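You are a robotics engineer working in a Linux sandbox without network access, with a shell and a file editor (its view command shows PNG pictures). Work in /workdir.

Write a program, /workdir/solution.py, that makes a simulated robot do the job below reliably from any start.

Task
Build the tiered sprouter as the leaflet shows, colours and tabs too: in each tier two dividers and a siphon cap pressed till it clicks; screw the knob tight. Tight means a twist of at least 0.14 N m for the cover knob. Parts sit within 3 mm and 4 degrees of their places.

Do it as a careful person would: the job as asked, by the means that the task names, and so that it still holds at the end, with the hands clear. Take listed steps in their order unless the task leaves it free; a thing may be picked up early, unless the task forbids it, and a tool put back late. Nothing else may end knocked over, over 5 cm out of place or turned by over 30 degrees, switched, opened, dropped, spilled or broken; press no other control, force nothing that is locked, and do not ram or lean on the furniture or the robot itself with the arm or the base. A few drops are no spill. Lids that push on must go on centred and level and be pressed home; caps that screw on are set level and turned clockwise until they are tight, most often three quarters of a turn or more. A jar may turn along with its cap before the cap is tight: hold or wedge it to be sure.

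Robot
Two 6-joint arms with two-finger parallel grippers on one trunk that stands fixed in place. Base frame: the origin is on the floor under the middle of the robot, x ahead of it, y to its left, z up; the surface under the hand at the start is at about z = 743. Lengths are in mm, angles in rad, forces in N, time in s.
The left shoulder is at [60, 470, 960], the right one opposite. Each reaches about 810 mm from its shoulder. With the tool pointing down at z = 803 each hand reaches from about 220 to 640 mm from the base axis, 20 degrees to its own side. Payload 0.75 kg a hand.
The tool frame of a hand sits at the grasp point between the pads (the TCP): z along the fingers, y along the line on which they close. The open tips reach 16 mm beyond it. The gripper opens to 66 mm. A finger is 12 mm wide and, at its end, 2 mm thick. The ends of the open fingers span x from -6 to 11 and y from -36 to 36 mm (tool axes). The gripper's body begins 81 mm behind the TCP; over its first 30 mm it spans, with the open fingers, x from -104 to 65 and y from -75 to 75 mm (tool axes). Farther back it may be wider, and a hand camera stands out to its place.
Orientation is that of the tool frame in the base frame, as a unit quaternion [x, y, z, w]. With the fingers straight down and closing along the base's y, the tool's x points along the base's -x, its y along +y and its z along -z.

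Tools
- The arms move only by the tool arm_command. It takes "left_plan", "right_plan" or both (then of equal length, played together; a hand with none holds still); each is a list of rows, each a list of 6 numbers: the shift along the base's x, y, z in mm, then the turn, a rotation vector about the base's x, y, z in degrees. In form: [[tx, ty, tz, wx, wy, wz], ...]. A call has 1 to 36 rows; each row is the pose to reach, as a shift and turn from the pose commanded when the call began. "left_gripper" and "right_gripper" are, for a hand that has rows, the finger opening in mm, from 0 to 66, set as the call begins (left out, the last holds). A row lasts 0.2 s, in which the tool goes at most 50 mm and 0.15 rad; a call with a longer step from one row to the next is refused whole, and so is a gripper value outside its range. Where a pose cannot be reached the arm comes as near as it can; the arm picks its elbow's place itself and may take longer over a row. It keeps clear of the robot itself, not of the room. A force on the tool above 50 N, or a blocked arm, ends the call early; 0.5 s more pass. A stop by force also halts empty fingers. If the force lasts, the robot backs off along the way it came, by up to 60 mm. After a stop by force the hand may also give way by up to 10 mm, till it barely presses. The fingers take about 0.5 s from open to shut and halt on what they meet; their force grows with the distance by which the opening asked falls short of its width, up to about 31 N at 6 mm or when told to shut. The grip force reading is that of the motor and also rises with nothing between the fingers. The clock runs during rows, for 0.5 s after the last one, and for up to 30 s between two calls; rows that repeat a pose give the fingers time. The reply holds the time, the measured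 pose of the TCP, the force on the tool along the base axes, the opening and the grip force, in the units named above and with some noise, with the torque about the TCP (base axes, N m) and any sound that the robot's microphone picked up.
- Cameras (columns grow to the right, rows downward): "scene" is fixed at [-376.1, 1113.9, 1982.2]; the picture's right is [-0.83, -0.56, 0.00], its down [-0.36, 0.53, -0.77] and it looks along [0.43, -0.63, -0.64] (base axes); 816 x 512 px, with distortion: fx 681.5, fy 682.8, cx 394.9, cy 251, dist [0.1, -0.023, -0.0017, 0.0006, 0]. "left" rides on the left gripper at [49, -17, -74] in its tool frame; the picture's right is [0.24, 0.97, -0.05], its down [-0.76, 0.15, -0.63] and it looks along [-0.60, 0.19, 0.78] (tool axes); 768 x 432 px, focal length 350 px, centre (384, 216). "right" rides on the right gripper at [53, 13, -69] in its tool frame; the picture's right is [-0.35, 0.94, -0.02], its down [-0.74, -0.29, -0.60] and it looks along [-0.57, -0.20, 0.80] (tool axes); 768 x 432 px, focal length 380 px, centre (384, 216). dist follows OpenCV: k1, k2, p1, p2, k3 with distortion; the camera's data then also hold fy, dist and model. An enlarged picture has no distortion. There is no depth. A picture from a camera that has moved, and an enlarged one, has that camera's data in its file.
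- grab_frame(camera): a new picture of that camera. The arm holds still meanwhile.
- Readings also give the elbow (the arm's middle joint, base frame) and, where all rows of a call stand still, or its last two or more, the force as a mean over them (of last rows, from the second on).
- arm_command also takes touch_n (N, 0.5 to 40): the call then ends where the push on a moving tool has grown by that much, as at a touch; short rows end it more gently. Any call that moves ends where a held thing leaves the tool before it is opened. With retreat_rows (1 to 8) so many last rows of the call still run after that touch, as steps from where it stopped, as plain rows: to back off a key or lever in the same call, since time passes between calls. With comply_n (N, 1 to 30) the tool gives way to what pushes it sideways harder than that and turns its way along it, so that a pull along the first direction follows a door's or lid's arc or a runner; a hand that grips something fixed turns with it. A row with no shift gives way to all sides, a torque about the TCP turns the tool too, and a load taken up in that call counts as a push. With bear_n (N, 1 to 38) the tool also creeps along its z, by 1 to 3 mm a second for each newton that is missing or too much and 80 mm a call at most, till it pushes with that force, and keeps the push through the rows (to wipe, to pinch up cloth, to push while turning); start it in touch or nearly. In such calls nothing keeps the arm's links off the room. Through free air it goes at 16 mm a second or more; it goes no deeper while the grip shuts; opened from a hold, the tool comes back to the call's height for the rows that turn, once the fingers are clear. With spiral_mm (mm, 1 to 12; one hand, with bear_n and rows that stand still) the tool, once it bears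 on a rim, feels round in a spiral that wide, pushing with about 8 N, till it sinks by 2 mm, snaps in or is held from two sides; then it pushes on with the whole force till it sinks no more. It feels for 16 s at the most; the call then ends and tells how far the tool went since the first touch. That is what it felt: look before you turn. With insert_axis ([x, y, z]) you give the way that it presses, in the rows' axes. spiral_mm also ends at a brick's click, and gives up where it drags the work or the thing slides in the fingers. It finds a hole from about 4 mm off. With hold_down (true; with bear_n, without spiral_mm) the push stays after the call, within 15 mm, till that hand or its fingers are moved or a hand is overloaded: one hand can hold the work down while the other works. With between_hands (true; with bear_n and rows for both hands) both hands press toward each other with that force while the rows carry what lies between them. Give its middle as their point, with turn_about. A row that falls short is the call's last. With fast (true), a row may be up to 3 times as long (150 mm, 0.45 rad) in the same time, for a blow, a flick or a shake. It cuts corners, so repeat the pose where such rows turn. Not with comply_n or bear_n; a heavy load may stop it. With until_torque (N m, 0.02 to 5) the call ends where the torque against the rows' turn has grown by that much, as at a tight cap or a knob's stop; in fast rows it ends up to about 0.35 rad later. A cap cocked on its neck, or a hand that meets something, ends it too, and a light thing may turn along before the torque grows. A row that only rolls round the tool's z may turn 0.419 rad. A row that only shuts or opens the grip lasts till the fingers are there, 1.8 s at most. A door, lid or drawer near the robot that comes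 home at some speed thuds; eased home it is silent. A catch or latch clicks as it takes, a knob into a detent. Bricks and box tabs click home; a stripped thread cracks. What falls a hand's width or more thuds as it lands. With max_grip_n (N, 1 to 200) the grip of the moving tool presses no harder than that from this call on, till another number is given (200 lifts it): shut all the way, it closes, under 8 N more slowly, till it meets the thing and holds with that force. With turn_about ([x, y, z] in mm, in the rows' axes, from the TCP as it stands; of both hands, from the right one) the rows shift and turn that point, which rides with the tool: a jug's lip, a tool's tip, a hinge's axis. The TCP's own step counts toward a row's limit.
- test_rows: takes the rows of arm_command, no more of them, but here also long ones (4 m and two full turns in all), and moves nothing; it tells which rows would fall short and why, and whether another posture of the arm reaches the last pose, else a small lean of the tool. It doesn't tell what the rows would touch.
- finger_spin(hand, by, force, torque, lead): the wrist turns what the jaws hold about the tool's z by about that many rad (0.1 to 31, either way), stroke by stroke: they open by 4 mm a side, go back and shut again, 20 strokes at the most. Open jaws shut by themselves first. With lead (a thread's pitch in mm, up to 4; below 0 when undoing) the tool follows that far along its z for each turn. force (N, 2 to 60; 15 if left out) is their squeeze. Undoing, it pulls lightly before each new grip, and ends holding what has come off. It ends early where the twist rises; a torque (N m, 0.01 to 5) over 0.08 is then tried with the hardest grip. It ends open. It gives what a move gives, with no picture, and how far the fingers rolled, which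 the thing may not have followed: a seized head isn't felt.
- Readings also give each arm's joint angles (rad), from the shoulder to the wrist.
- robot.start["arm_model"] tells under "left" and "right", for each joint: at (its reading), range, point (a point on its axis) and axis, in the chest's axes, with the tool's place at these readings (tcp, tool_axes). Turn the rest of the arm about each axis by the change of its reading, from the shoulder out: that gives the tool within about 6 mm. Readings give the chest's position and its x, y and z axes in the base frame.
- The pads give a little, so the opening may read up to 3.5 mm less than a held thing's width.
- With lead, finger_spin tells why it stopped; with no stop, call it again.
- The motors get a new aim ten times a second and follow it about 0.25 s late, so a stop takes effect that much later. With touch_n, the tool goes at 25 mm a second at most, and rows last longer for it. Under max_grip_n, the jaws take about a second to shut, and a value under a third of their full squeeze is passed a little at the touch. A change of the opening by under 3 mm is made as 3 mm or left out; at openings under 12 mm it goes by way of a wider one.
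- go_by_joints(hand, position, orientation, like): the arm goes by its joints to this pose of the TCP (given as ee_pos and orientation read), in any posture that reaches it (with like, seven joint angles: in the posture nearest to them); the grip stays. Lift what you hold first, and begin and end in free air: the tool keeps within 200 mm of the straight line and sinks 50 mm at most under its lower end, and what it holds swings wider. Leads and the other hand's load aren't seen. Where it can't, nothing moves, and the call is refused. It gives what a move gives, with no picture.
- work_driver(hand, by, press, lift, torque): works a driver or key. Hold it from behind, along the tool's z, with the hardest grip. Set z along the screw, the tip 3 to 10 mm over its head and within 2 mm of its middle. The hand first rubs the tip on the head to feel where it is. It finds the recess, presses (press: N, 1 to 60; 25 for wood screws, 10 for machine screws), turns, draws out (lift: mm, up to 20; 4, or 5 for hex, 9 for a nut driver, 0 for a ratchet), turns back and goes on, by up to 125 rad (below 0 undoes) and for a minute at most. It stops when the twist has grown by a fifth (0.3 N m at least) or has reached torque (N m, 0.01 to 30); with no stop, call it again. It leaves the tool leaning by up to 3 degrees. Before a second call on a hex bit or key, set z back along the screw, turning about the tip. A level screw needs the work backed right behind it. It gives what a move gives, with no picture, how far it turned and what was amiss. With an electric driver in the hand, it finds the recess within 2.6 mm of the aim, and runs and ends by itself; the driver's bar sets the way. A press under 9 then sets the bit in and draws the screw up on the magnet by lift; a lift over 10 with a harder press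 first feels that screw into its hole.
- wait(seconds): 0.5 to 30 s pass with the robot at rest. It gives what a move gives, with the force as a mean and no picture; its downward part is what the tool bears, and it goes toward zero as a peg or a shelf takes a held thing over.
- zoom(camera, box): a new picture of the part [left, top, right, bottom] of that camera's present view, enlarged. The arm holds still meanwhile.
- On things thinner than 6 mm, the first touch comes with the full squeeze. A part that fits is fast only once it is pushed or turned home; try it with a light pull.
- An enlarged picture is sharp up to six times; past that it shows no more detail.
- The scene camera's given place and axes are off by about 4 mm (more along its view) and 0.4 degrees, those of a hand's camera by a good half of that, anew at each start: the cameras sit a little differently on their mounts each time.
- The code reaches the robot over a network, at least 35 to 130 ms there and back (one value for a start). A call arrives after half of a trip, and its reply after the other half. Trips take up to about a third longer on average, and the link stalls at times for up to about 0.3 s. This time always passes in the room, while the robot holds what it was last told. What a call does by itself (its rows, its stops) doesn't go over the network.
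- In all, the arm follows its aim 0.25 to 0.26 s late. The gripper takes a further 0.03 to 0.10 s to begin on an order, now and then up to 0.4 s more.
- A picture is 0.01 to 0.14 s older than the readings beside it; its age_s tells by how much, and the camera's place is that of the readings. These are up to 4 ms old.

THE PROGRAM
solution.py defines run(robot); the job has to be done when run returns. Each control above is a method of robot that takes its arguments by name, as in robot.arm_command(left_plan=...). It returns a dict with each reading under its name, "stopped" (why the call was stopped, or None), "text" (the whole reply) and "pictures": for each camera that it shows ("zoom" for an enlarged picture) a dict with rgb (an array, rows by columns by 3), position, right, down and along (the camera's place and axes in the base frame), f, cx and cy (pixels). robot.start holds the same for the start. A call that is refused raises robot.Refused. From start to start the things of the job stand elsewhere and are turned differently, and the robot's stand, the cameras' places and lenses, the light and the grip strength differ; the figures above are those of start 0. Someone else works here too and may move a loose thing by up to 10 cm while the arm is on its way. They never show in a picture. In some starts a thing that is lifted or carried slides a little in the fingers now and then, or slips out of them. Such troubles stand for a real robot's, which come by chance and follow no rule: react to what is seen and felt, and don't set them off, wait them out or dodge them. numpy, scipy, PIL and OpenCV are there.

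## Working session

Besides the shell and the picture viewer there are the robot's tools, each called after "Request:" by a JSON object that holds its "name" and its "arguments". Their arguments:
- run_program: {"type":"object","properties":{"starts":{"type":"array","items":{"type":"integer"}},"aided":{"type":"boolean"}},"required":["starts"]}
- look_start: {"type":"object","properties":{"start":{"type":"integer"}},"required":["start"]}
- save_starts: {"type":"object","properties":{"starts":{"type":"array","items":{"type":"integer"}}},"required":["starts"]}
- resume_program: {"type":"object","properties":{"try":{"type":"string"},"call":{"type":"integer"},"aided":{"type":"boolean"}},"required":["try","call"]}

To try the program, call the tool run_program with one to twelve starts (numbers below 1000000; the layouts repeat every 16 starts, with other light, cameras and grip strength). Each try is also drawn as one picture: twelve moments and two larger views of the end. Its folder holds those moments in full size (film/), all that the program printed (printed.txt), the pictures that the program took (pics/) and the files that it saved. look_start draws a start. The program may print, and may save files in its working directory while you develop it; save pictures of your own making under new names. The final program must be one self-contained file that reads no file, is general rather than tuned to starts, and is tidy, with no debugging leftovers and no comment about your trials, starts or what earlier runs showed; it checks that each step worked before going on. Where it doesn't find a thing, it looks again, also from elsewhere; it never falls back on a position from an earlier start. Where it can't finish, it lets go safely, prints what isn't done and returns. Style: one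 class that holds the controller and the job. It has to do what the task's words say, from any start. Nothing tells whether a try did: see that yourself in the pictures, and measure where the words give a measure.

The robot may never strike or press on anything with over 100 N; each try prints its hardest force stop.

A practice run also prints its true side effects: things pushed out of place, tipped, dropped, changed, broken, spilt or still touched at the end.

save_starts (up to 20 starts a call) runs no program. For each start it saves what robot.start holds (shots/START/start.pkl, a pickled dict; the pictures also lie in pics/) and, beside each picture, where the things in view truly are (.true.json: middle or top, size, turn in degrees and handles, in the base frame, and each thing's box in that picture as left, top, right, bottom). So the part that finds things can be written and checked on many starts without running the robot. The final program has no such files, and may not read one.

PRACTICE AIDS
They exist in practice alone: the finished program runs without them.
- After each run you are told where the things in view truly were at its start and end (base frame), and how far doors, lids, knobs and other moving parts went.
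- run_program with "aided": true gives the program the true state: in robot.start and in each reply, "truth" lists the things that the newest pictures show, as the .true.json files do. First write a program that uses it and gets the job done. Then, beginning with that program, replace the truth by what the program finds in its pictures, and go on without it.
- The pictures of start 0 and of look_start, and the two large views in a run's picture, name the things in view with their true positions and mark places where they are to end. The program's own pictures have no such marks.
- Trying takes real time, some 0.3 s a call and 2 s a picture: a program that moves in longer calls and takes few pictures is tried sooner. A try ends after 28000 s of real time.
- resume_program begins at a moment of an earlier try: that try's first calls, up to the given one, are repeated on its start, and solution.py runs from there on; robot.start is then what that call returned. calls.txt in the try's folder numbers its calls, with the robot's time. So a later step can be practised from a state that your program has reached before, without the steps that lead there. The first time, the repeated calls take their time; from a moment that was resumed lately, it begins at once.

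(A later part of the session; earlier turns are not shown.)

```bash
cd /workdir && cat dev/p6.py dev/p4.py; cat mk.sh; cat tmp/smoke.sh
```

```text
    # ------------------------------------------------------------ the job

    def place_base(self):
        """Moves the base, if need be, to where both hands can work on it."""
        for _ in range(5):
            if not self.find(self.base):
                continue
            sites, costs = self.sites()
            if self.site_cost(self.pose(self.base)[None])[0] < costs[0] + .5:
                return
            move = self.plan(self.base, sites, costs)
            if not move or (self.pick(move) and self.set_down(move, move.goal)):
                return
        raise RuntimeError('the base was not found')

    def gauge_base(self):
        """Lets each camera see the base from two sides, so that both arms agree on its place."""
        point = self.middle(self.base)
        for arm in sorted(self.arms, key=lambda arm: norm(self.pose(arm)[:3, 3] - point)):
            self.make_way(arm, shift(*point) @ DOWN)
            for swing in (-.7, .7):
                if self.view_from(arm, point, 240, 55, self.outward(arm, point) + swing):
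                    self.track(self.base, [self.look(arm, [self.base])], least=.7)

    def plan_restaging(self, thing):
        """A way to move a thing to a handy spot: upright if it can be, else lying so that it can be stood up next."""
        arm = self.nearest_arm(self.middle(thing))
        goals, rests, costs = self.resting_places(thing, arm)
        if thing.model.twins is None:
            lying = rests[lean(rests) > 1]
            raising = product(shift(*self.middle(thing, lying).T) @ turn(Z, np.arctan2(lying[:, Y, Z], lying[:, X, Z])),
                              turn(Y, radians(41)), BOTH_WAYS, DOWN @ shift(z=4) @ shift(*-TIP))
            raising = self.effort(arm, raising) + self.crowding(arm, raising, thing.model.gape, thing)
            costs[lean(rests) > 1] += 6 + raising.reshape(-1, 2).min(1)
        move = self.plan(thing, goals, costs, 50)
        if move:
            move.rest = rests[abs(goals - move.goal).sum((1, 2)).argmin()]
        return move

    def restage(self, things):
        """Moves the easiest of the things, none of which can be fitted from where it lies, to a better place."""
        move = min(filter(None, map(self.plan_restaging, things)), key=lambda move: move.cost, default=None)
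        if things and not move:
            raise RuntimeError(f'the {things[0].name} cannot be reached')
        if move and self.pick(move):
            self.set_down(move, move.rest)

    def plan_offer(self, taker):
        """A way for the other arm to take the fallen divider by its edges and hold its upper edge out to the taker."""
        goals = product(shift(*np.meshgrid((340, 410), np.arange(-240, 241, 60), np.arange(860, 1020, 50))),
                        turn(Z, around(12)), turn(Y, -pi / 4))
        takes = goals @ self.sized(LYING @ pinches(shift(z=14) @ turn(Z, pi / 2), 0)) @ shift(*-TIP)
        costs = (self.effort(taker, takes) + self.crowding(taker, takes, OPEN, self.fallen) + goals[:, Z, 3] / 100
                 + 3 * ramp(self.room_round(goals[:, :3, 3], self.fallen), 50, 0))
        return self.plan(self.fallen, goals, costs, 70, taker)

    def raise_divider(self, divider):
        """Looks for a divider that has fallen over, and stands it up again."""
        self.put(self.fallen, self.table, self.pose(divider), SKID)
        self.lose(self.fallen)
        if not self.find(self.fallen):
            return
        if lean(self.pose(self.fallen) @ LYING) > .8:
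            move = min(filter(None, map(self.plan_offer, self.arms)), key=lambda move: move.cost, default=None)
            if not (move and self.pick(move) and self.travel(move.arm, self.carrying(move, move.goal))):
                return
            self.track_held(self.fallen, [self.look(move.arm, [self.fallen])])
        holder, self.fallen.known = self.fallen.parent, False
        for _ in range(3):
            self.put(divider, holder, self.pose(self.fallen) @ self.sized(LYING), GRASP)
            if holder in self.arms:
                self.restage([divider])
            if not (self.left.held or self.right.held):
                return
        self.lose(divider)
        self.put_back(holder)

    def choose(self, found, support, place):
        """The best way to bring one of the things to the place, or None."""
        moves = []
        for thing in found:
            if lean(self.pose(thing)) < .3:
                is_round = thing.model.twins is None
                goals = self.pose(support) @ self.sized(place) @ (turn(Z, around(24)) if is_round else thing.model.twins)
                watcher = self.other(self.nearest_arm(self.middle(thing)))
                hiding = (unit(goals[:, :2, 3] - watcher.shoulder[:2]) * goals[:, :2, Y]).sum(1) ** 2
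                moves.append(self.plan(thing, goals, hiding * is_round))
        return min(filter(None, moves), key=lambda move: move.cost, default=None)

    def at_hand(self, choices, support):
        """The loose ones among the choices whose poses are sure; just that one, if one is already on the support."""
        loose = [thing for thing in choices if not thing.fitted]
        for thing in loose:
            if (thing.disturbed or not self.known(loose)) and not self.find(thing) and thing.model is DIVIDER:
                self.raise_divider(thing)
        return [thing for thing in loose if thing.parent is support] or list(filter(self.find, self.known(loose)))

    def add(self, choices, support, place):
        """Fits one of the choices at a place on the support, feeling round more widely after a failure."""
        spreads = [1, 1.4, 2, 1, 1.4]
        for thing in (*choices, self.fallen):
            thing.missed = 0
        for _ in range(14):
            found = self.at_hand(choices, support)
            move = self.choose(found, support, place)
            if not move:
                self.restage(found)
                continue
            move.support, move.place = support, inv(self.pose(support)) @ move.goal
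            self.stand_by(move)
            if move.thing.parent is support:
                self.find_stack(move)
            if self.pick(move) and self.seat(move, spreads.pop(0)):
                move.thing.fitted = True
                return
            if not spreads:
                break
        raise RuntimeError(f'the {choices[0].model.name} could not be fitted')

    def steps(self):
        support, place = self.base, shift(z=36)
        for tier in self.tiers:
            yield [tier], support, place
            yield self.dividers, tier, shift(-SLOT_X, 0, 8)
            yield self.dividers, tier, shift(SLOT_X, 0, 8)
            yield self.caps, tier, shift(STEM_X, 0, 10)
            support, place = tier, shift(z=34) @ turn(Z, pi)
        yield [self.cover], support, place
        yield [self.knob], self.cover, shift(z=21)

    def withdraw(self):
        """Puts back whatever is still held, and takes both hands away."""
        for arm in self.arms:
            with suppress(RuntimeError, self.robot.Refused):
                self.put_back(arm)
        for arm in self.arms:
            with suppress(self.robot.Refused):
                self.park(arm)

    def build(self):
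        try:
            self.begin()
            self.survey()
            self.place_base()
            self.gauge_base()
            self.base.fitted = True
            for step in self.steps():
                self.add(*step)
            print('The sprouter is built and its knob is tight.')
        except (RuntimeError, self.robot.Refused) as trouble:
            missing = [thing.name for thing in self.parts if not thing.fitted]
            print(f'Stopped: {trouble}. Not fitted: {", ".join(missing)}.')
        self.withdraw()


def run(robot):
    Builder(robot).build()

    # ------------------------------------------------------------ finding the parts

    def begin(self):
        """Takes both hands to a known commanded pose over their own sides."""
        for arm in self.arms:
            pose = shift(*arm.shoulder) @ turn(Z, -.5 * np.sign(arm.shoulder[Y])) @ shift(290, 0, 45) @ DOWN
            self.go_by_joints(arm, joints_for(arm.shoulder, pose)[0])

    def nearest_arm(self, point):
        return self.left if point[Y] > 0 else self.right

    @staticmethod
    def outward(arm, point):
        return np.arctan2(point[Y] - arm.shoulder[Y], point[X] - arm.shoulder[X])

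    def get_bearings(self, view, things):
        """Corrects the camera's place by those of the things that are known and in view."""
        shares = {thing.name: self.sight(view, thing).share for thing in self.known(things)}
        found = []
        for thing in sorted(self.known(things), key=lambda t: (t.tone == 'white') * .3 - shares[t.name]):
            if shares[thing.name] > .5:
                if self.track(thing, [view], least=.72) or (not found and self.relocate(thing, view)):
                    found.append(thing)
                    if thing is not self.cover and not thing.fitted:
                        self.check_mark(thing, view)
        return found

    def scan(self, arm, wanted=()):
        """Takes a wide picture, gets its bearings from the known things in it, and looks for the wanted ones."""
        view = self.look(arm)
        if self.doubt > 1:
            self.album.append(view)
            for finger in arm.fingers.values():
                self.track(finger, [view])
        self.study(view, wanted)

    def study(self, view, wanted):
        self.get_bearings(view, self.large)
        self.discover(view, wanted)
        if self.doubt == 1:
            self.map_ground(view)

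    def search(self, things, places):
        """Looks over the table, place by place, till the things are known."""
        for place in places:
            if len(self.known(things)) == len(things):
                return True
            arm = self.nearest_arm(place)
            if self.view_from(arm, (*place, self.level(self.board)), 330, 68):
                self.scan(arm, things)
        return len(self.known(things)) == len(things)

    def check_mark(self, thing, view):
        """Adds the view's vote on which way round a thing is, by where its label, tab or notches are or are not."""
        against = np.zeros(2)
        for side, placing in enumerate(self.placing(thing) @ BOTH_WAYS):
            mark = apply(placing, LABEL if thing is self.base else NOTCHES if thing is self.fallen else TAB)
            seen, spread = self.in_sight(view, mark), np.linalg.eigvalsh(np.cov(project(view, mark)[0].T)).min()
            if thing.model is TIER:
                against[side] = (spread > 7) * np.mean(seen * (1 - toned(view, mark, thing.tone)))
            elif thing is self.fallen and seen.sum() > 3:
                levels = [tone_measures(colours_at(view, mark[seen] + aside * placing[:3, Y])[None], 'white')[1]
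                          for aside in (-4, 4, -1, 0, 1)]
                against[side] = ramp(np.median(np.min(levels[:2], 0) - np.min(levels[2:], 0)), .12, .04)
            elif thing is self.base and spread > 35 and seen.mean() > .8:
                wall = apply(placing, BESIDE_LABEL)
                red, green, _ = np.log(np.median(colours_at(view, mark) + 3, 0) / np.median(colours_at(view, wall) + 3, 0))
                if self.in_sight(view, wall).mean() > .8:
                    against[[side, 1 - side]] += ramp(2 * green - 3 * red, .7, np.array([.4, 1]))
        if against.max() > .7 and against.min() < .45:
            thing.votes += against[1] - against[0]
            if thing.votes < 0:
                thing.home, thing.votes = thing.home @ BOTH_WAYS[1], -thing.votes
            thing.checked = thing.votes > 1.2

    def right_end_shown(self, view, pose):
        """Whether the view shows the knob's green top or its brass hub, as it should at this pose."""
        facing = unit(view.pose[:3, 3] - pose[:3, 3]) @ pose[:3, Z]
        end = apply(self.placing(self.knob, pose), circle(6, KNOB.height * (facing > 0)))
        return abs(facing) < .5 or (toned(view, end, 'dark green').mean() > .3) == (facing > 0)

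    def check_stance(self, thing, view):
        """Settles how a round thing lies, if one way explains a close view clearly better than all others."""
        near = self.middle(thing)
        poses = [pose for stance in thing.model.stances[:2] for pose in self.spot(view, thing, stance, near, 22)[:1]]
        poses += [pose @ self.sized(thing.model.stances[2]) for pose in poses]
        if thing is self.knob:
            poses = [pose for pose in poses if self.right_end_shown(view, pose)]
        results = self.try_poses(thing, view, poses, least=.5)
        rivals = [result.score for result in results if result.pose[:3, Z] @ results[0].pose[:3, Z] < .9]
        thing.checked = bool(results) and results[0].score > max([.7, *rivals]) + .05
        return bool(results)

    def inspect(self, thing):
        """Looks at a thing from several sides till it is clear which way round it is."""
        near, is_round = self.nearest_arm(self.middle(thing)), thing.model.twins is None
        for arm, swing in ((near, 0), (near, .9), (near, -.9), (self.other(near), 0), (near, 1.8), (self.other(near), .9)):
            point = self.middle(thing)
            bearing, elevation = self.outward(arm, point) + swing, 62
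            if thing is self.base:
                across = self.pose(thing)[:3, Y] * np.sign(self.pose(thing)[:3, Y] @ (point - arm.shoulder))
                point, bearing, elevation = point - 58 * across, np.arctan2(across[Y], across[X]) + swing / 3, 45
            if self.view_from(arm, point, 260 if thing in self.large else 170, elevation, bearing):
                view = self.look(arm, [thing], 20)
                if is_round:
                    self.check_stance(thing, view)
                elif self.track(thing, [view]):
                    self.check_mark(thing, view)
            if thing.checked:
                return True
        self.lose(thing)
        return False

    def survey(self):
        """Finds all parts. Views of the large ones from several sides tell the parts' size and the arms' errors."""
        self.doubt = 4
        self.search(self.large, MIDDLE_PLACES + LEFT_PLACES + RIGHT_PLACES)
        for arm in self.arms:
            self.park(self.other(arm))
            for thing in self.known(self.large):
                point = self.middle(thing)
                if thing is self.base or self.nearest_arm(point) is arm:
                    for swing, distance in ((-.9, 300), (.9, 250)):
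                        if self.view_from(arm, point, distance, 60, self.outward(arm, point) + swing):
                            self.scan(arm, self.large)
            if self.view_from(arm, (330, 0, self.level(self.table)), 330, 65):
                self.scan(arm)
        latest = self.reply
        for self.doubt in (2, 1):
            for view in self.album:
                self.read(view.reply)
                self.study(view, ())
        self.read(latest)
        for arm in self.arms:
            arm.gains = arm.gains * colour_gains([view.rgb for view in self.album if view.arm is arm])
        self.album.clear()
        self.search(self.dividers, RIGHT_PLACES + MIDDLE_PLACES + LEFT_PLACES)
        self.search([*self.caps, self.knob], LEFT_PLACES + MIDDLE_PLACES + RIGHT_PLACES)

    def find(self, thing):
        """Looks for a thing that isn't known, first where it was last, and makes sure which way round it is."""
        if not thing.known and thing.missed < 2:
            near = self.middle(thing)[:2]
            places = sorted(MIDDLE_PLACES + LEFT_PLACES + RIGHT_PLACES, key=lambda place: norm(place - near))
            thing.missed += not self.search([thing], [near] * thing.disturbed + places)
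        return thing.known and (thing.checked or thing.model in (COVER, DIVIDER) or self.inspect(thing))

    def lose(self, thing):
        """The thing isn't where it was thought to be."""
        self.put(thing, self.table, self.pose(thing), (1, 1, 1, 0, 0, 0))
        thing.known, thing.checked, thing.votes, thing.disturbed = False, False, 0., True
#!/bin/bash
# mk.sh final | mk.sh [main code] [resume snapshot]
cd /workdir
if [ "$1" = final ]; then cat dev/p[1-9].py > solution.py; else
cat dev/p[1-9].py dev/dbg.py > solution.py
python3 - "${1:-b.build()}" "$2" >> solution.py <<'P'
import sys,os
print('MAIN =',repr(sys.argv[1])); print('RESUME =',repr(os.path.abspath(sys.argv[2]) if sys.argv[2] else None))
P
cp solution.py tmp/sol.py
fi
python3 -c "import runpy; runpy.run_path('solution.py')"
cd /workdir; python3 tmp/mock.py ${1:-tmp/smoke.pkl} "Dbg.begin=Dbg.survey=lambda s:0; b.build()" 2>&1 | tail -${2:-4}; python3 tmp/su.py 000
```

```bash
cd /workdir && cat dev/p3.py
```

```text
    # ------------------------------------------------------------ moving

    def read(self, reply):
        """Takes in a reply's readings. The farther a hand has moved, the less is known of its remaining error."""
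        self.reply = reply
        self.sounds += str(reply.get('heard') or '')
        for arm in self.arms:
            joints = np.delete(reply[f'{arm.name}_joint angles'], 2) * SENSES[arm.name]
            frames = links(arm.shoulder, joints)
            slopes = tool_slopes(frames)[:3]
            miss = reply[f'{arm.name}_ee_pos'] - frames[-1][:3, 3]
            joints += slopes.T @ np.linalg.solve(slopes @ slopes.T + 2e4 * np.eye(3), miss)
            if arm.joints is not None:
                kept = np.exp(-norm((joints - arm.joints) * (2, 2, 1.5, 1, 1, .5)))
                self.state[arm.at] *= kept
                self.covariance[arm.at] *= kept
                self.covariance[:, arm.at] *= kept
                self.covariance[arm.at, arm.at] += (1 - kept ** 2) * (self.doubt * WANDER) ** 2
            arm.joints, arm.load = joints, levers(frames)
            arm.width, arm.force = reply[f'{arm.name}_width'], np.array(reply[f'{arm.name}_force'])
            for side, finger in arm.fingers.items():
                finger.home = shift(y=side * arm.width / 2)

    def other(self, arm):
        return self.right if arm is self.left else self.left

    def solve(self, arm, poses):
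        """The joint readings at which the tool truly has the poses, and the strain of that (infinite: impossible)."""
        offsets, sag, stand = np.split(self.state[arm.errors], [6, 12])
        joints, stretch = joints_for(arm.shoulder + stand, poses @ inv(nudged(arm.home, self.state[arm.at])))
        joints = joints - offsets - sag * levers(links(arm.shoulder, joints))
        room = np.minimum(joints - LOWEST_JOINTS, HIGHEST_JOINTS - joints).min(-1)
        strain = 2.5 * ramp(stretch, STRETCH - 28, STRETCH) ** 2 + ramp(room, .25, 0) ** 2 + .02 * joints[..., 5] ** 2
        return joints, np.where((stretch < STRETCH) & (room > 0), strain, np.inf)

    def tool_at(self, arm, joints):
        """The tool's true poses at these joint readings."""
        offsets, sag, stand = np.split(self.state[arm.errors], [6, 12])
        true = joints + offsets + sag * levers(links(arm.shoulder, joints))
        return links(arm.shoulder + stand, true)[-1] @ nudged(arm.home, self.state[arm.at])

    def send(self, arm, aims, **options):
        """Commands a row for each set of joint angles, with more between them where a step would be too long.

        A stop leaves both arms commanded to about where they are, and a row that falls short does so to this arm; the
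        next free move shows how far off that is.
        """
        rows = []
        for start, end in zip([arm.aim, *aims], aims):
            poses = links(arm.shoulder, np.linspace(start, end, int(abs(end - start).max() / .17) + 2))[-1]
            steps = np.array([change_between(*pair) for pair in zip(poses, poses[1:])])
            count = len(steps) * max(norm(steps[:, :3], axis=1).max() / 48, norm(steps[:, 3:], axis=1).max() / .145)
            rows += list(np.linspace(start, end, int(count) + 2)[1:])
        for first in range(0, len(rows), 36):
            chunk = np.array([arm.aim, *rows[first:first + 36]])
            origin, *poses = links(arm.shoulder, chunk)[-1]
            plan = [(change_between(origin, pose) * np.repeat([1, 180 / pi], 3)).tolist() for pose in poses]
            self.read(self.robot.arm_command(**{f'{arm.name}_plan': plan}, **options))
            arm.aim = chunk[-1]
            if self.reply['stopped'] or 'out of reach' in self.reply['text']:
                for one in self.arms if self.reply['stopped'] else [arm]:
                    one.aim, one.adrift = one.joints.copy(), True
                return False
        return True

    def go_by_joints(self, arm, joints):
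        """Moves the arm in a way that leaves it with a commanded pose that is known exactly."""
        pose = links(arm.shoulder, joints)[-1]
        self.read(self.robot.go_by_joints(hand=arm.name, position=pose[:3, 3].tolist(),
                                          orientation=Rotation.from_matrix(pose[:3, :3]).as_quat().tolist(),
                                          like=np.insert(joints * SENSES[arm.name], 2, 0).tolist()))
        arm.aim, arm.adrift = joints, False

    def follow(self, arm, waypoints, pace=1., opening=None, free=True):
        """Goes through joint readings, commanding each joint as far off as its sag and friction need.

        The pace is a share of the top speed. A move that is free of contact refines what is known of the friction.
        """
        path = np.array([arm.joints, *waypoints])
        poses = links(arm.shoulder, path)[-1]
        steps = [change_between(start, end) for start, end in zip(poses, poses[1:])]
        spans = [max(norm(step[:3]) / 44, norm(step[3:]) / .135, abs(change).max() / .16, 1e-3)
                 for step, change in zip(steps, np.diff(path, axis=0))]
        marks = np.r_[0, np.cumsum(spans)]
        times, speed = [marks[-1]], .05
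        while times[-1] > speed:
            times.append(times[-1] - speed)
            speed = min(2.6 * speed, pace)
        times = np.array([0, *times[::-1]])
        rows = np.transpose([np.interp(times, marks, joint) for joint in path.T])
        legs = np.diff(path, axis=0)[np.clip(np.searchsorted(marks, times) - 1, 0, len(steps) - 1)]
        lag, aims = arm.joints - arm.aim, []
        for row, leg, up, down in zip(rows, legs, *(resting_lags(arm.shoulder, rows) + arm.bias[:, None])):
            lag = np.select([leg > 1e-9, leg < -1e-9], [up, down], np.clip(lag, .8 * up + .2 * down, .2 * up + .8 * down))
            aims.append(row - lag)
        options = {}
        if opening is not None and opening != arm.opening:
            arm.opening, options = opening, {f'{arm.name}_gripper': float(opening), 'max_grip_n': 200}
        finished = self.send(arm, [*aims, aims[-1]], **options)
        miss = arm.joints - path[-1]
        free = free and finished and norm(arm.force) < 16
        if free and (arm.adrift or (abs(miss).max() > .05 and arm.held is not self.base)):
            arm.aim, arm.adrift = arm.aim + miss, True
        elif free and abs(miss).max() < .04:
            moved = np.array([legs[-1] > 1e-9, legs[-1] < -1e-9])
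            arm.bias = np.clip(arm.bias + (.5 * moved + .15 * moved[::-1]) * miss, -.02, .02)
        return finished

    def economical(self, arm, pose):
        """Joint readings for a pose, leaving still those joints whose coarse steps would do more harm than good."""
        joints = self.solve(arm, pose)[0]
        slopes = tool_slopes(links(arm.shoulder, joints)) / np.array([.3, .3, 1., .008, .008, .005])[:, None]
        best = (np.inf, None)
        for moving in np.indices((2,) * 6).reshape(6, -1).T.astype(bool):
            change = np.zeros(6)
            change[moving] = np.linalg.lstsq(slopes[:, moving], slopes @ (joints - arm.joints), rcond=None)[0]
            cost = ((slopes @ (joints - arm.joints - change)) ** 2).sum() + ((.0011 * slopes[:, moving]) ** 2).sum()
            best = min(best, (cost, change), key=lambda choice: choice[0])
        return arm.joints + best[1]

    def glide(self, arm, pose, pace=.35, tries=1, tolerance=.5, **options):
        """A short straight move, repeated till the tool is over the place to within the tolerance."""
        for attempt in range(tries):
            miss = change_between(self.pose(arm), pose)
            joints = self.economical(arm, pose)
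            close = norm(miss[:2]) < tolerance and abs(miss[Z]) < 3 * tolerance and norm(miss[3:]) < .03 * tolerance
            if attempt and (close or (joints == arm.joints).all()):
                break
            if abs(joints - arm.joints).max() < .8:
                self.follow(arm, [joints], pace, **options)
            if self.reply['stopped']:
                break

    def grip(self, arm, opening, force=200):
        arm.opening = opening
        return self.send(arm, [arm.aim] * (2 if force == 200 else 6), max_grip_n=force,
                         **{f'{arm.name}_gripper': float(opening)})

    def sink(self, arm, depth):
        """Lowers the tool by the shoulder alone, which doesn't thrust it aside when it meets something."""
        slope = tool_slopes(links(arm.shoulder, arm.joints))[Z, 1]
        return self.follow(arm, [arm.joints - (0, depth / slope, 0, 0, 0, 0)], .05, free=False)

    def bear(self, arm, push, easing=.6):
        """Bends the joints' springs so that the tool, which touches something, reads so many N down and less sideways."""
        lacking = ((0, 0, push) - arm.force) * (easing, easing, 1)
        bend = -lacking @ tool_slopes(links(arm.shoulder, arm.joints))[:3] / STIFFNESS
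        return self.send(arm, arm.aim + np.outer((.5, 1, 1, 1, 1), bend))

    def stir(self, arm, radius, toward):
        """Commands the tool, wagging a little, once round a small circle whose middle drifts by a shift."""
        joints, angles = [0, 1, 4], np.r_[around(8), 0]
        slopes = tool_slopes(links(arm.shoulder, arm.joints))[:3, joints]
        bends = np.zeros((len(angles) + 3, 6))
        bends[:, joints] = np.outer(ramp(np.arange(len(bends)), -1, 4), np.linalg.solve(slopes, toward))
        bends[:-3, 0] += radius * np.cos(angles) / norm(slopes[:, 0])
        bends[:-3, 4] += .7 * radius * np.sin(angles) / HAND
        bends[:-3, 5] += radius * np.sin(2 * angles) / 150
        return self.send(arm, arm.aim + bends)

    def beyond(self, points, *more):
        """How far points lie beyond the area over which the parts are spread, widened to take in some more corners."""
        corners = [apply(self.placing(t), t.model.corners)[:, :2] for t in self.known() if t.parent not in self.arms]
        corners = np.vstack([self.area, *corners])
        self.area = corners[ConvexHull(corners).vertices]
        sides = ConvexHull(np.vstack([self.area, *more])).equations
        return (points[..., :2] @ sides[:, :2].T + sides[:, 2]).max(-1)

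    @staticmethod
    def distance_to(mask, points):
        """How far points lie from the cells of the ground map that the mask marks."""
        distances = MAP_CELL * (np.minimum(cv2.distanceTransform((~mask).astype('u1'), cv2.DIST_L2, 5), 500) - .5)
        cells = np.clip(np.rint((points[..., :2] - MAP_LOW) / MAP_CELL), 0, np.array(mask.shape) - 1).astype(int)
        return distances[cells[..., X], cells[..., Y]]

    def clearance(self, arm, poses, opening, load=None, but=None):
        """For each tool pose: the room round the fingers and their load, under them, round the rest of the arm, and
        toward the other hand."""
        spheres = hand_spheres(opening, arm.camera.home)
        if load:
            held = apply(inv(self.pose(arm)) @ self.placing(load), load.model.corners)
            pairs = np.random.default_rng(0).integers(len(held), size=(2, 150))
            spheres = np.vstack([spheres, np.pad(np.vstack([held, held[pairs].mean(0)]), ((0, 0), (0, 1)))])
        forearm = apply(links(arm.shoulder, joints_for(arm.shoulder, poses)[0])[3], block((-70, -140), (0,), (0,)))
        points, radii = np.hstack([apply(poses, spheres[:, :3]), forearm]), np.r_[spheres[:, 3], 32, 32]
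        height = points[..., Z] - self.level(self.table)
        beside = np.where(height < 6, self.distance_to(self.ground_votes.argmax(0) == BOARD, points), np.inf)
        room = np.where(radii > 0, height - 9, beside)
        outside = self.beyond(points, FORECOURT) - 15
        room = np.minimum(room, np.where(outside > -radii, np.maximum(.45 * height - .9 * outside, height - 290), np.inf))
        pedestal = (abs(points - arm.shoulder * (1, 1, 0)) - (108, 74, 892)).max(-1)
        room = np.min([room, pedestal, np.maximum(points[..., X] - 177, points[..., Z] - 837)], 0)
        reaching_in = but is self.fallen
        for thing in self.known():
            if thing is not load and thing is not but:
                near = norm(points - self.middle(thing), axis=-1) < 1.1 * thing.model.radius + radii + 40
                gaps = gap_to(thing.model, apply(inv(self.placing(thing)), points[near]), not (thing.fitted or reaching_in))
                room[near] = np.minimum(room[near], gaps * self.size())
        room -= radii
        other, apart = self.other(arm), np.inf
        body = np.vstack([hand_spheres(0, other.camera.home)[:9], [0, 0, -25, 35 + other.width / 2]])
        for pose in [] if but else [self.pose(other), *other.bound_for]:
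            gaps = norm(points[..., None, :] - apply(pose, body[:, :3]), axis=-1) - body[:, 3] - 15
            apart = np.minimum(apart, (gaps.min(-1) - radii).min(-1))
        return Record(fingers=room[:, radii == 0].min(-1), under=height[:, radii == 0].min(-1) - 12,
                      body=room[:, radii > 0].min(-1), apart=apart)

    def route(self, arm, pose, opening):
        """The lowest way to a pose that clears everything, or else the best one. The heavy base is kept low."""
        start, goal = self.pose(arm), self.solve(arm, pose)[0]
        lifts = [0] if arm.held is self.base else [0, 20, 40, 65, 95, 130, 170, 220, 280]
        best = Record(lack=np.inf)
        for z in np.add(min(start[Z, 3], pose[Z, 3]), lifts):
            lifted = [self.solve(arm, shift(z=z - end[Z, 3]) @ end)[0] for end in (start, pose) if z > end[Z, 3] + 5]
            waypoints = np.clip([*lifted, goal], LOWEST_JOINTS - .05, HIGHEST_JOINTS + .02)
            steps = np.vstack([np.linspace(a, b, int(abs(b - a).max() / .04) + 2)
                               for a, b in zip([arm.joints, *waypoints], waypoints)])
            poses = self.tool_at(arm, steps)
            room = self.clearance(arm, poses, max(arm.width, opening or 0), arm.held)
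            rooms = np.array([room.fingers, room.under, room.body, room.apart])
            out, back = (norm(poses[:, :2, 3] - poses[end, :2, 3], axis=1) + 60 * norm(steps[:, 3:] - steps[end, 3:], axis=1)
                         for end in (0, -1))
            wanted = np.minimum(np.minimum(rooms[:, :1] + .4 * out, rooms[:, -1:] + .4 * back) - 3, 22)
            lacks = np.maximum(wanted - rooms, 0).max(1)
            if lacks @ (4, 4, 4, 1) < best.lack - 4:
                best = Record(lack=lacks @ (4, 4, 4, 1), waypoints=waypoints, hindered=lacks[-1] > 15)
            if best.lack < 4:
                break
        return best

    def travel(self, arm, pose, opening=None):
        """Goes to a pose through free air; the other hand makes way if it has to. False if the load is lost."""
        other, arm.parked = self.other(arm), False
        for attempt in range(3):
            route = self.route(arm, pose, opening)
            if (attempt or route.hindered or route.lack > 40) and not (other.parked or other.held):
                self.park(other)
                route = self.route(arm, pose, opening)
            goal = route.waypoints[-1]
            finished = self.follow(arm, route.waypoints, .5 if arm.held is self.base else 1, opening)
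            if not self.reply['stopped'] and (finished or attempt == 2 or abs(arm.joints - goal).max() < .2):
                for joints in (goal, arm.joints):
                    with suppress(self.robot.Refused):
                        if arm.adrift:
                            self.go_by_joints(arm, joints - np.mean(resting_lags(arm.shoulder, joints), 0))
                return True
            if arm.held:
                self.grip(arm, 0)
                if not self.holding(arm.move):
                    return False
            self.glide(arm, shift(z=40) @ self.pose(arm))
        raise RuntimeError(f'the {arm.name} arm is blocked')

    def vantage(self, arm, point, distance, elevation, bearing=None, details=None):
        """A free pose from which the arm's camera sees the point between the fingers, or None.

        The details are points that the other hand should not hide when it gets to where it is bound for.
        """
        bearings, elevations, stretches = np.meshgrid(around(36), elevation + np.array([0, -7, 7, -14, 14, -25]),
                                                      (1, 1.2, 1.5))
        poses = (shift(*point) @ turn(Z, bearings) @ turn(Y, radians(elevations - 90)) @ DOWN
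                 @ shift(z=-distance * stretches) @ inv(arm.gaze))
        joints, cost = self.solve(arm, poses)
        cost += abs(elevations - elevation) / 10 + 3 * (stretches - 1) + .6 * abs(joints - arm.joints).max(-1)
        if bearing is not None:
            swings = np.arccos(np.cos(bearings[..., None] - bearing)).min(-1)
            cost += 4 * swings if details is None else 2.5 * swings ** 2
        if details is not None:
            rays = unit(apply(poses, arm.camera.home[:3, 3])[..., None, :] - details)
            middles = apply(self.other(arm).bound_for[0], BULK[:, :3]) - details[:, None]
            gaps = norm(np.cross(rays[..., None, :], middles), axis=-1) - BULK[:, 3]
            cost += 5 * ramp(gaps.min(-1), 10, -5).mean(-1)
        order = np.argsort(cost, None)[:np.isfinite(cost).sum()]
        for batch in np.array_split(order, len(order) // 12 + 1):
            choices = poses.reshape(-1, 4, 4)[batch]
            room = self.clearance(arm, choices, OPEN)
            for pose in choices[np.min([room.fingers, room.under, room.body, room.apart], 0) > 18]:
                return pose
        return None

    def view_from(self, arm, point, distance, elevation, bearing=None, details=None):
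        pose = self.vantage(arm, point, distance, elevation, bearing, details)
        return pose is not None and self.travel(arm, pose, OPEN)

    def park(self, arm):
        """Takes the hand out of the way, to in front of its shoulder."""
        opening, arm.parked = None if arm.held else OPEN, True
        self.follow(arm, self.route(arm, shift(*arm.shoulder + (290, 0, 40)) @ DOWN, opening).waypoints, opening=opening)
```

```bash
cd /workdir && ./mk.sh && timeout 550 bash tmp/smoke.sh | cut -c1-400; ./mk.sh; du -sh runs
```

```text
Stopped: the knob does not screw down tight. Not fitted: knob.
mock ok 794
000/ 0 Bps |25 Tp:. |51 Dp:.:. |85 Dp:.:. |119 Crpsrpsp:. |174 Tp:. |201 Dp:.:. |235 Dp:.:. |269 Crpsrpsp:. |325 Tp:. |353 Dp:.:. |387 Dp:.:. |421 Crpsp:. |461 Vp:. |488 Kp:.kooooototooootoooto GIVEUP the knob does not screw down tight
16G	runs
```

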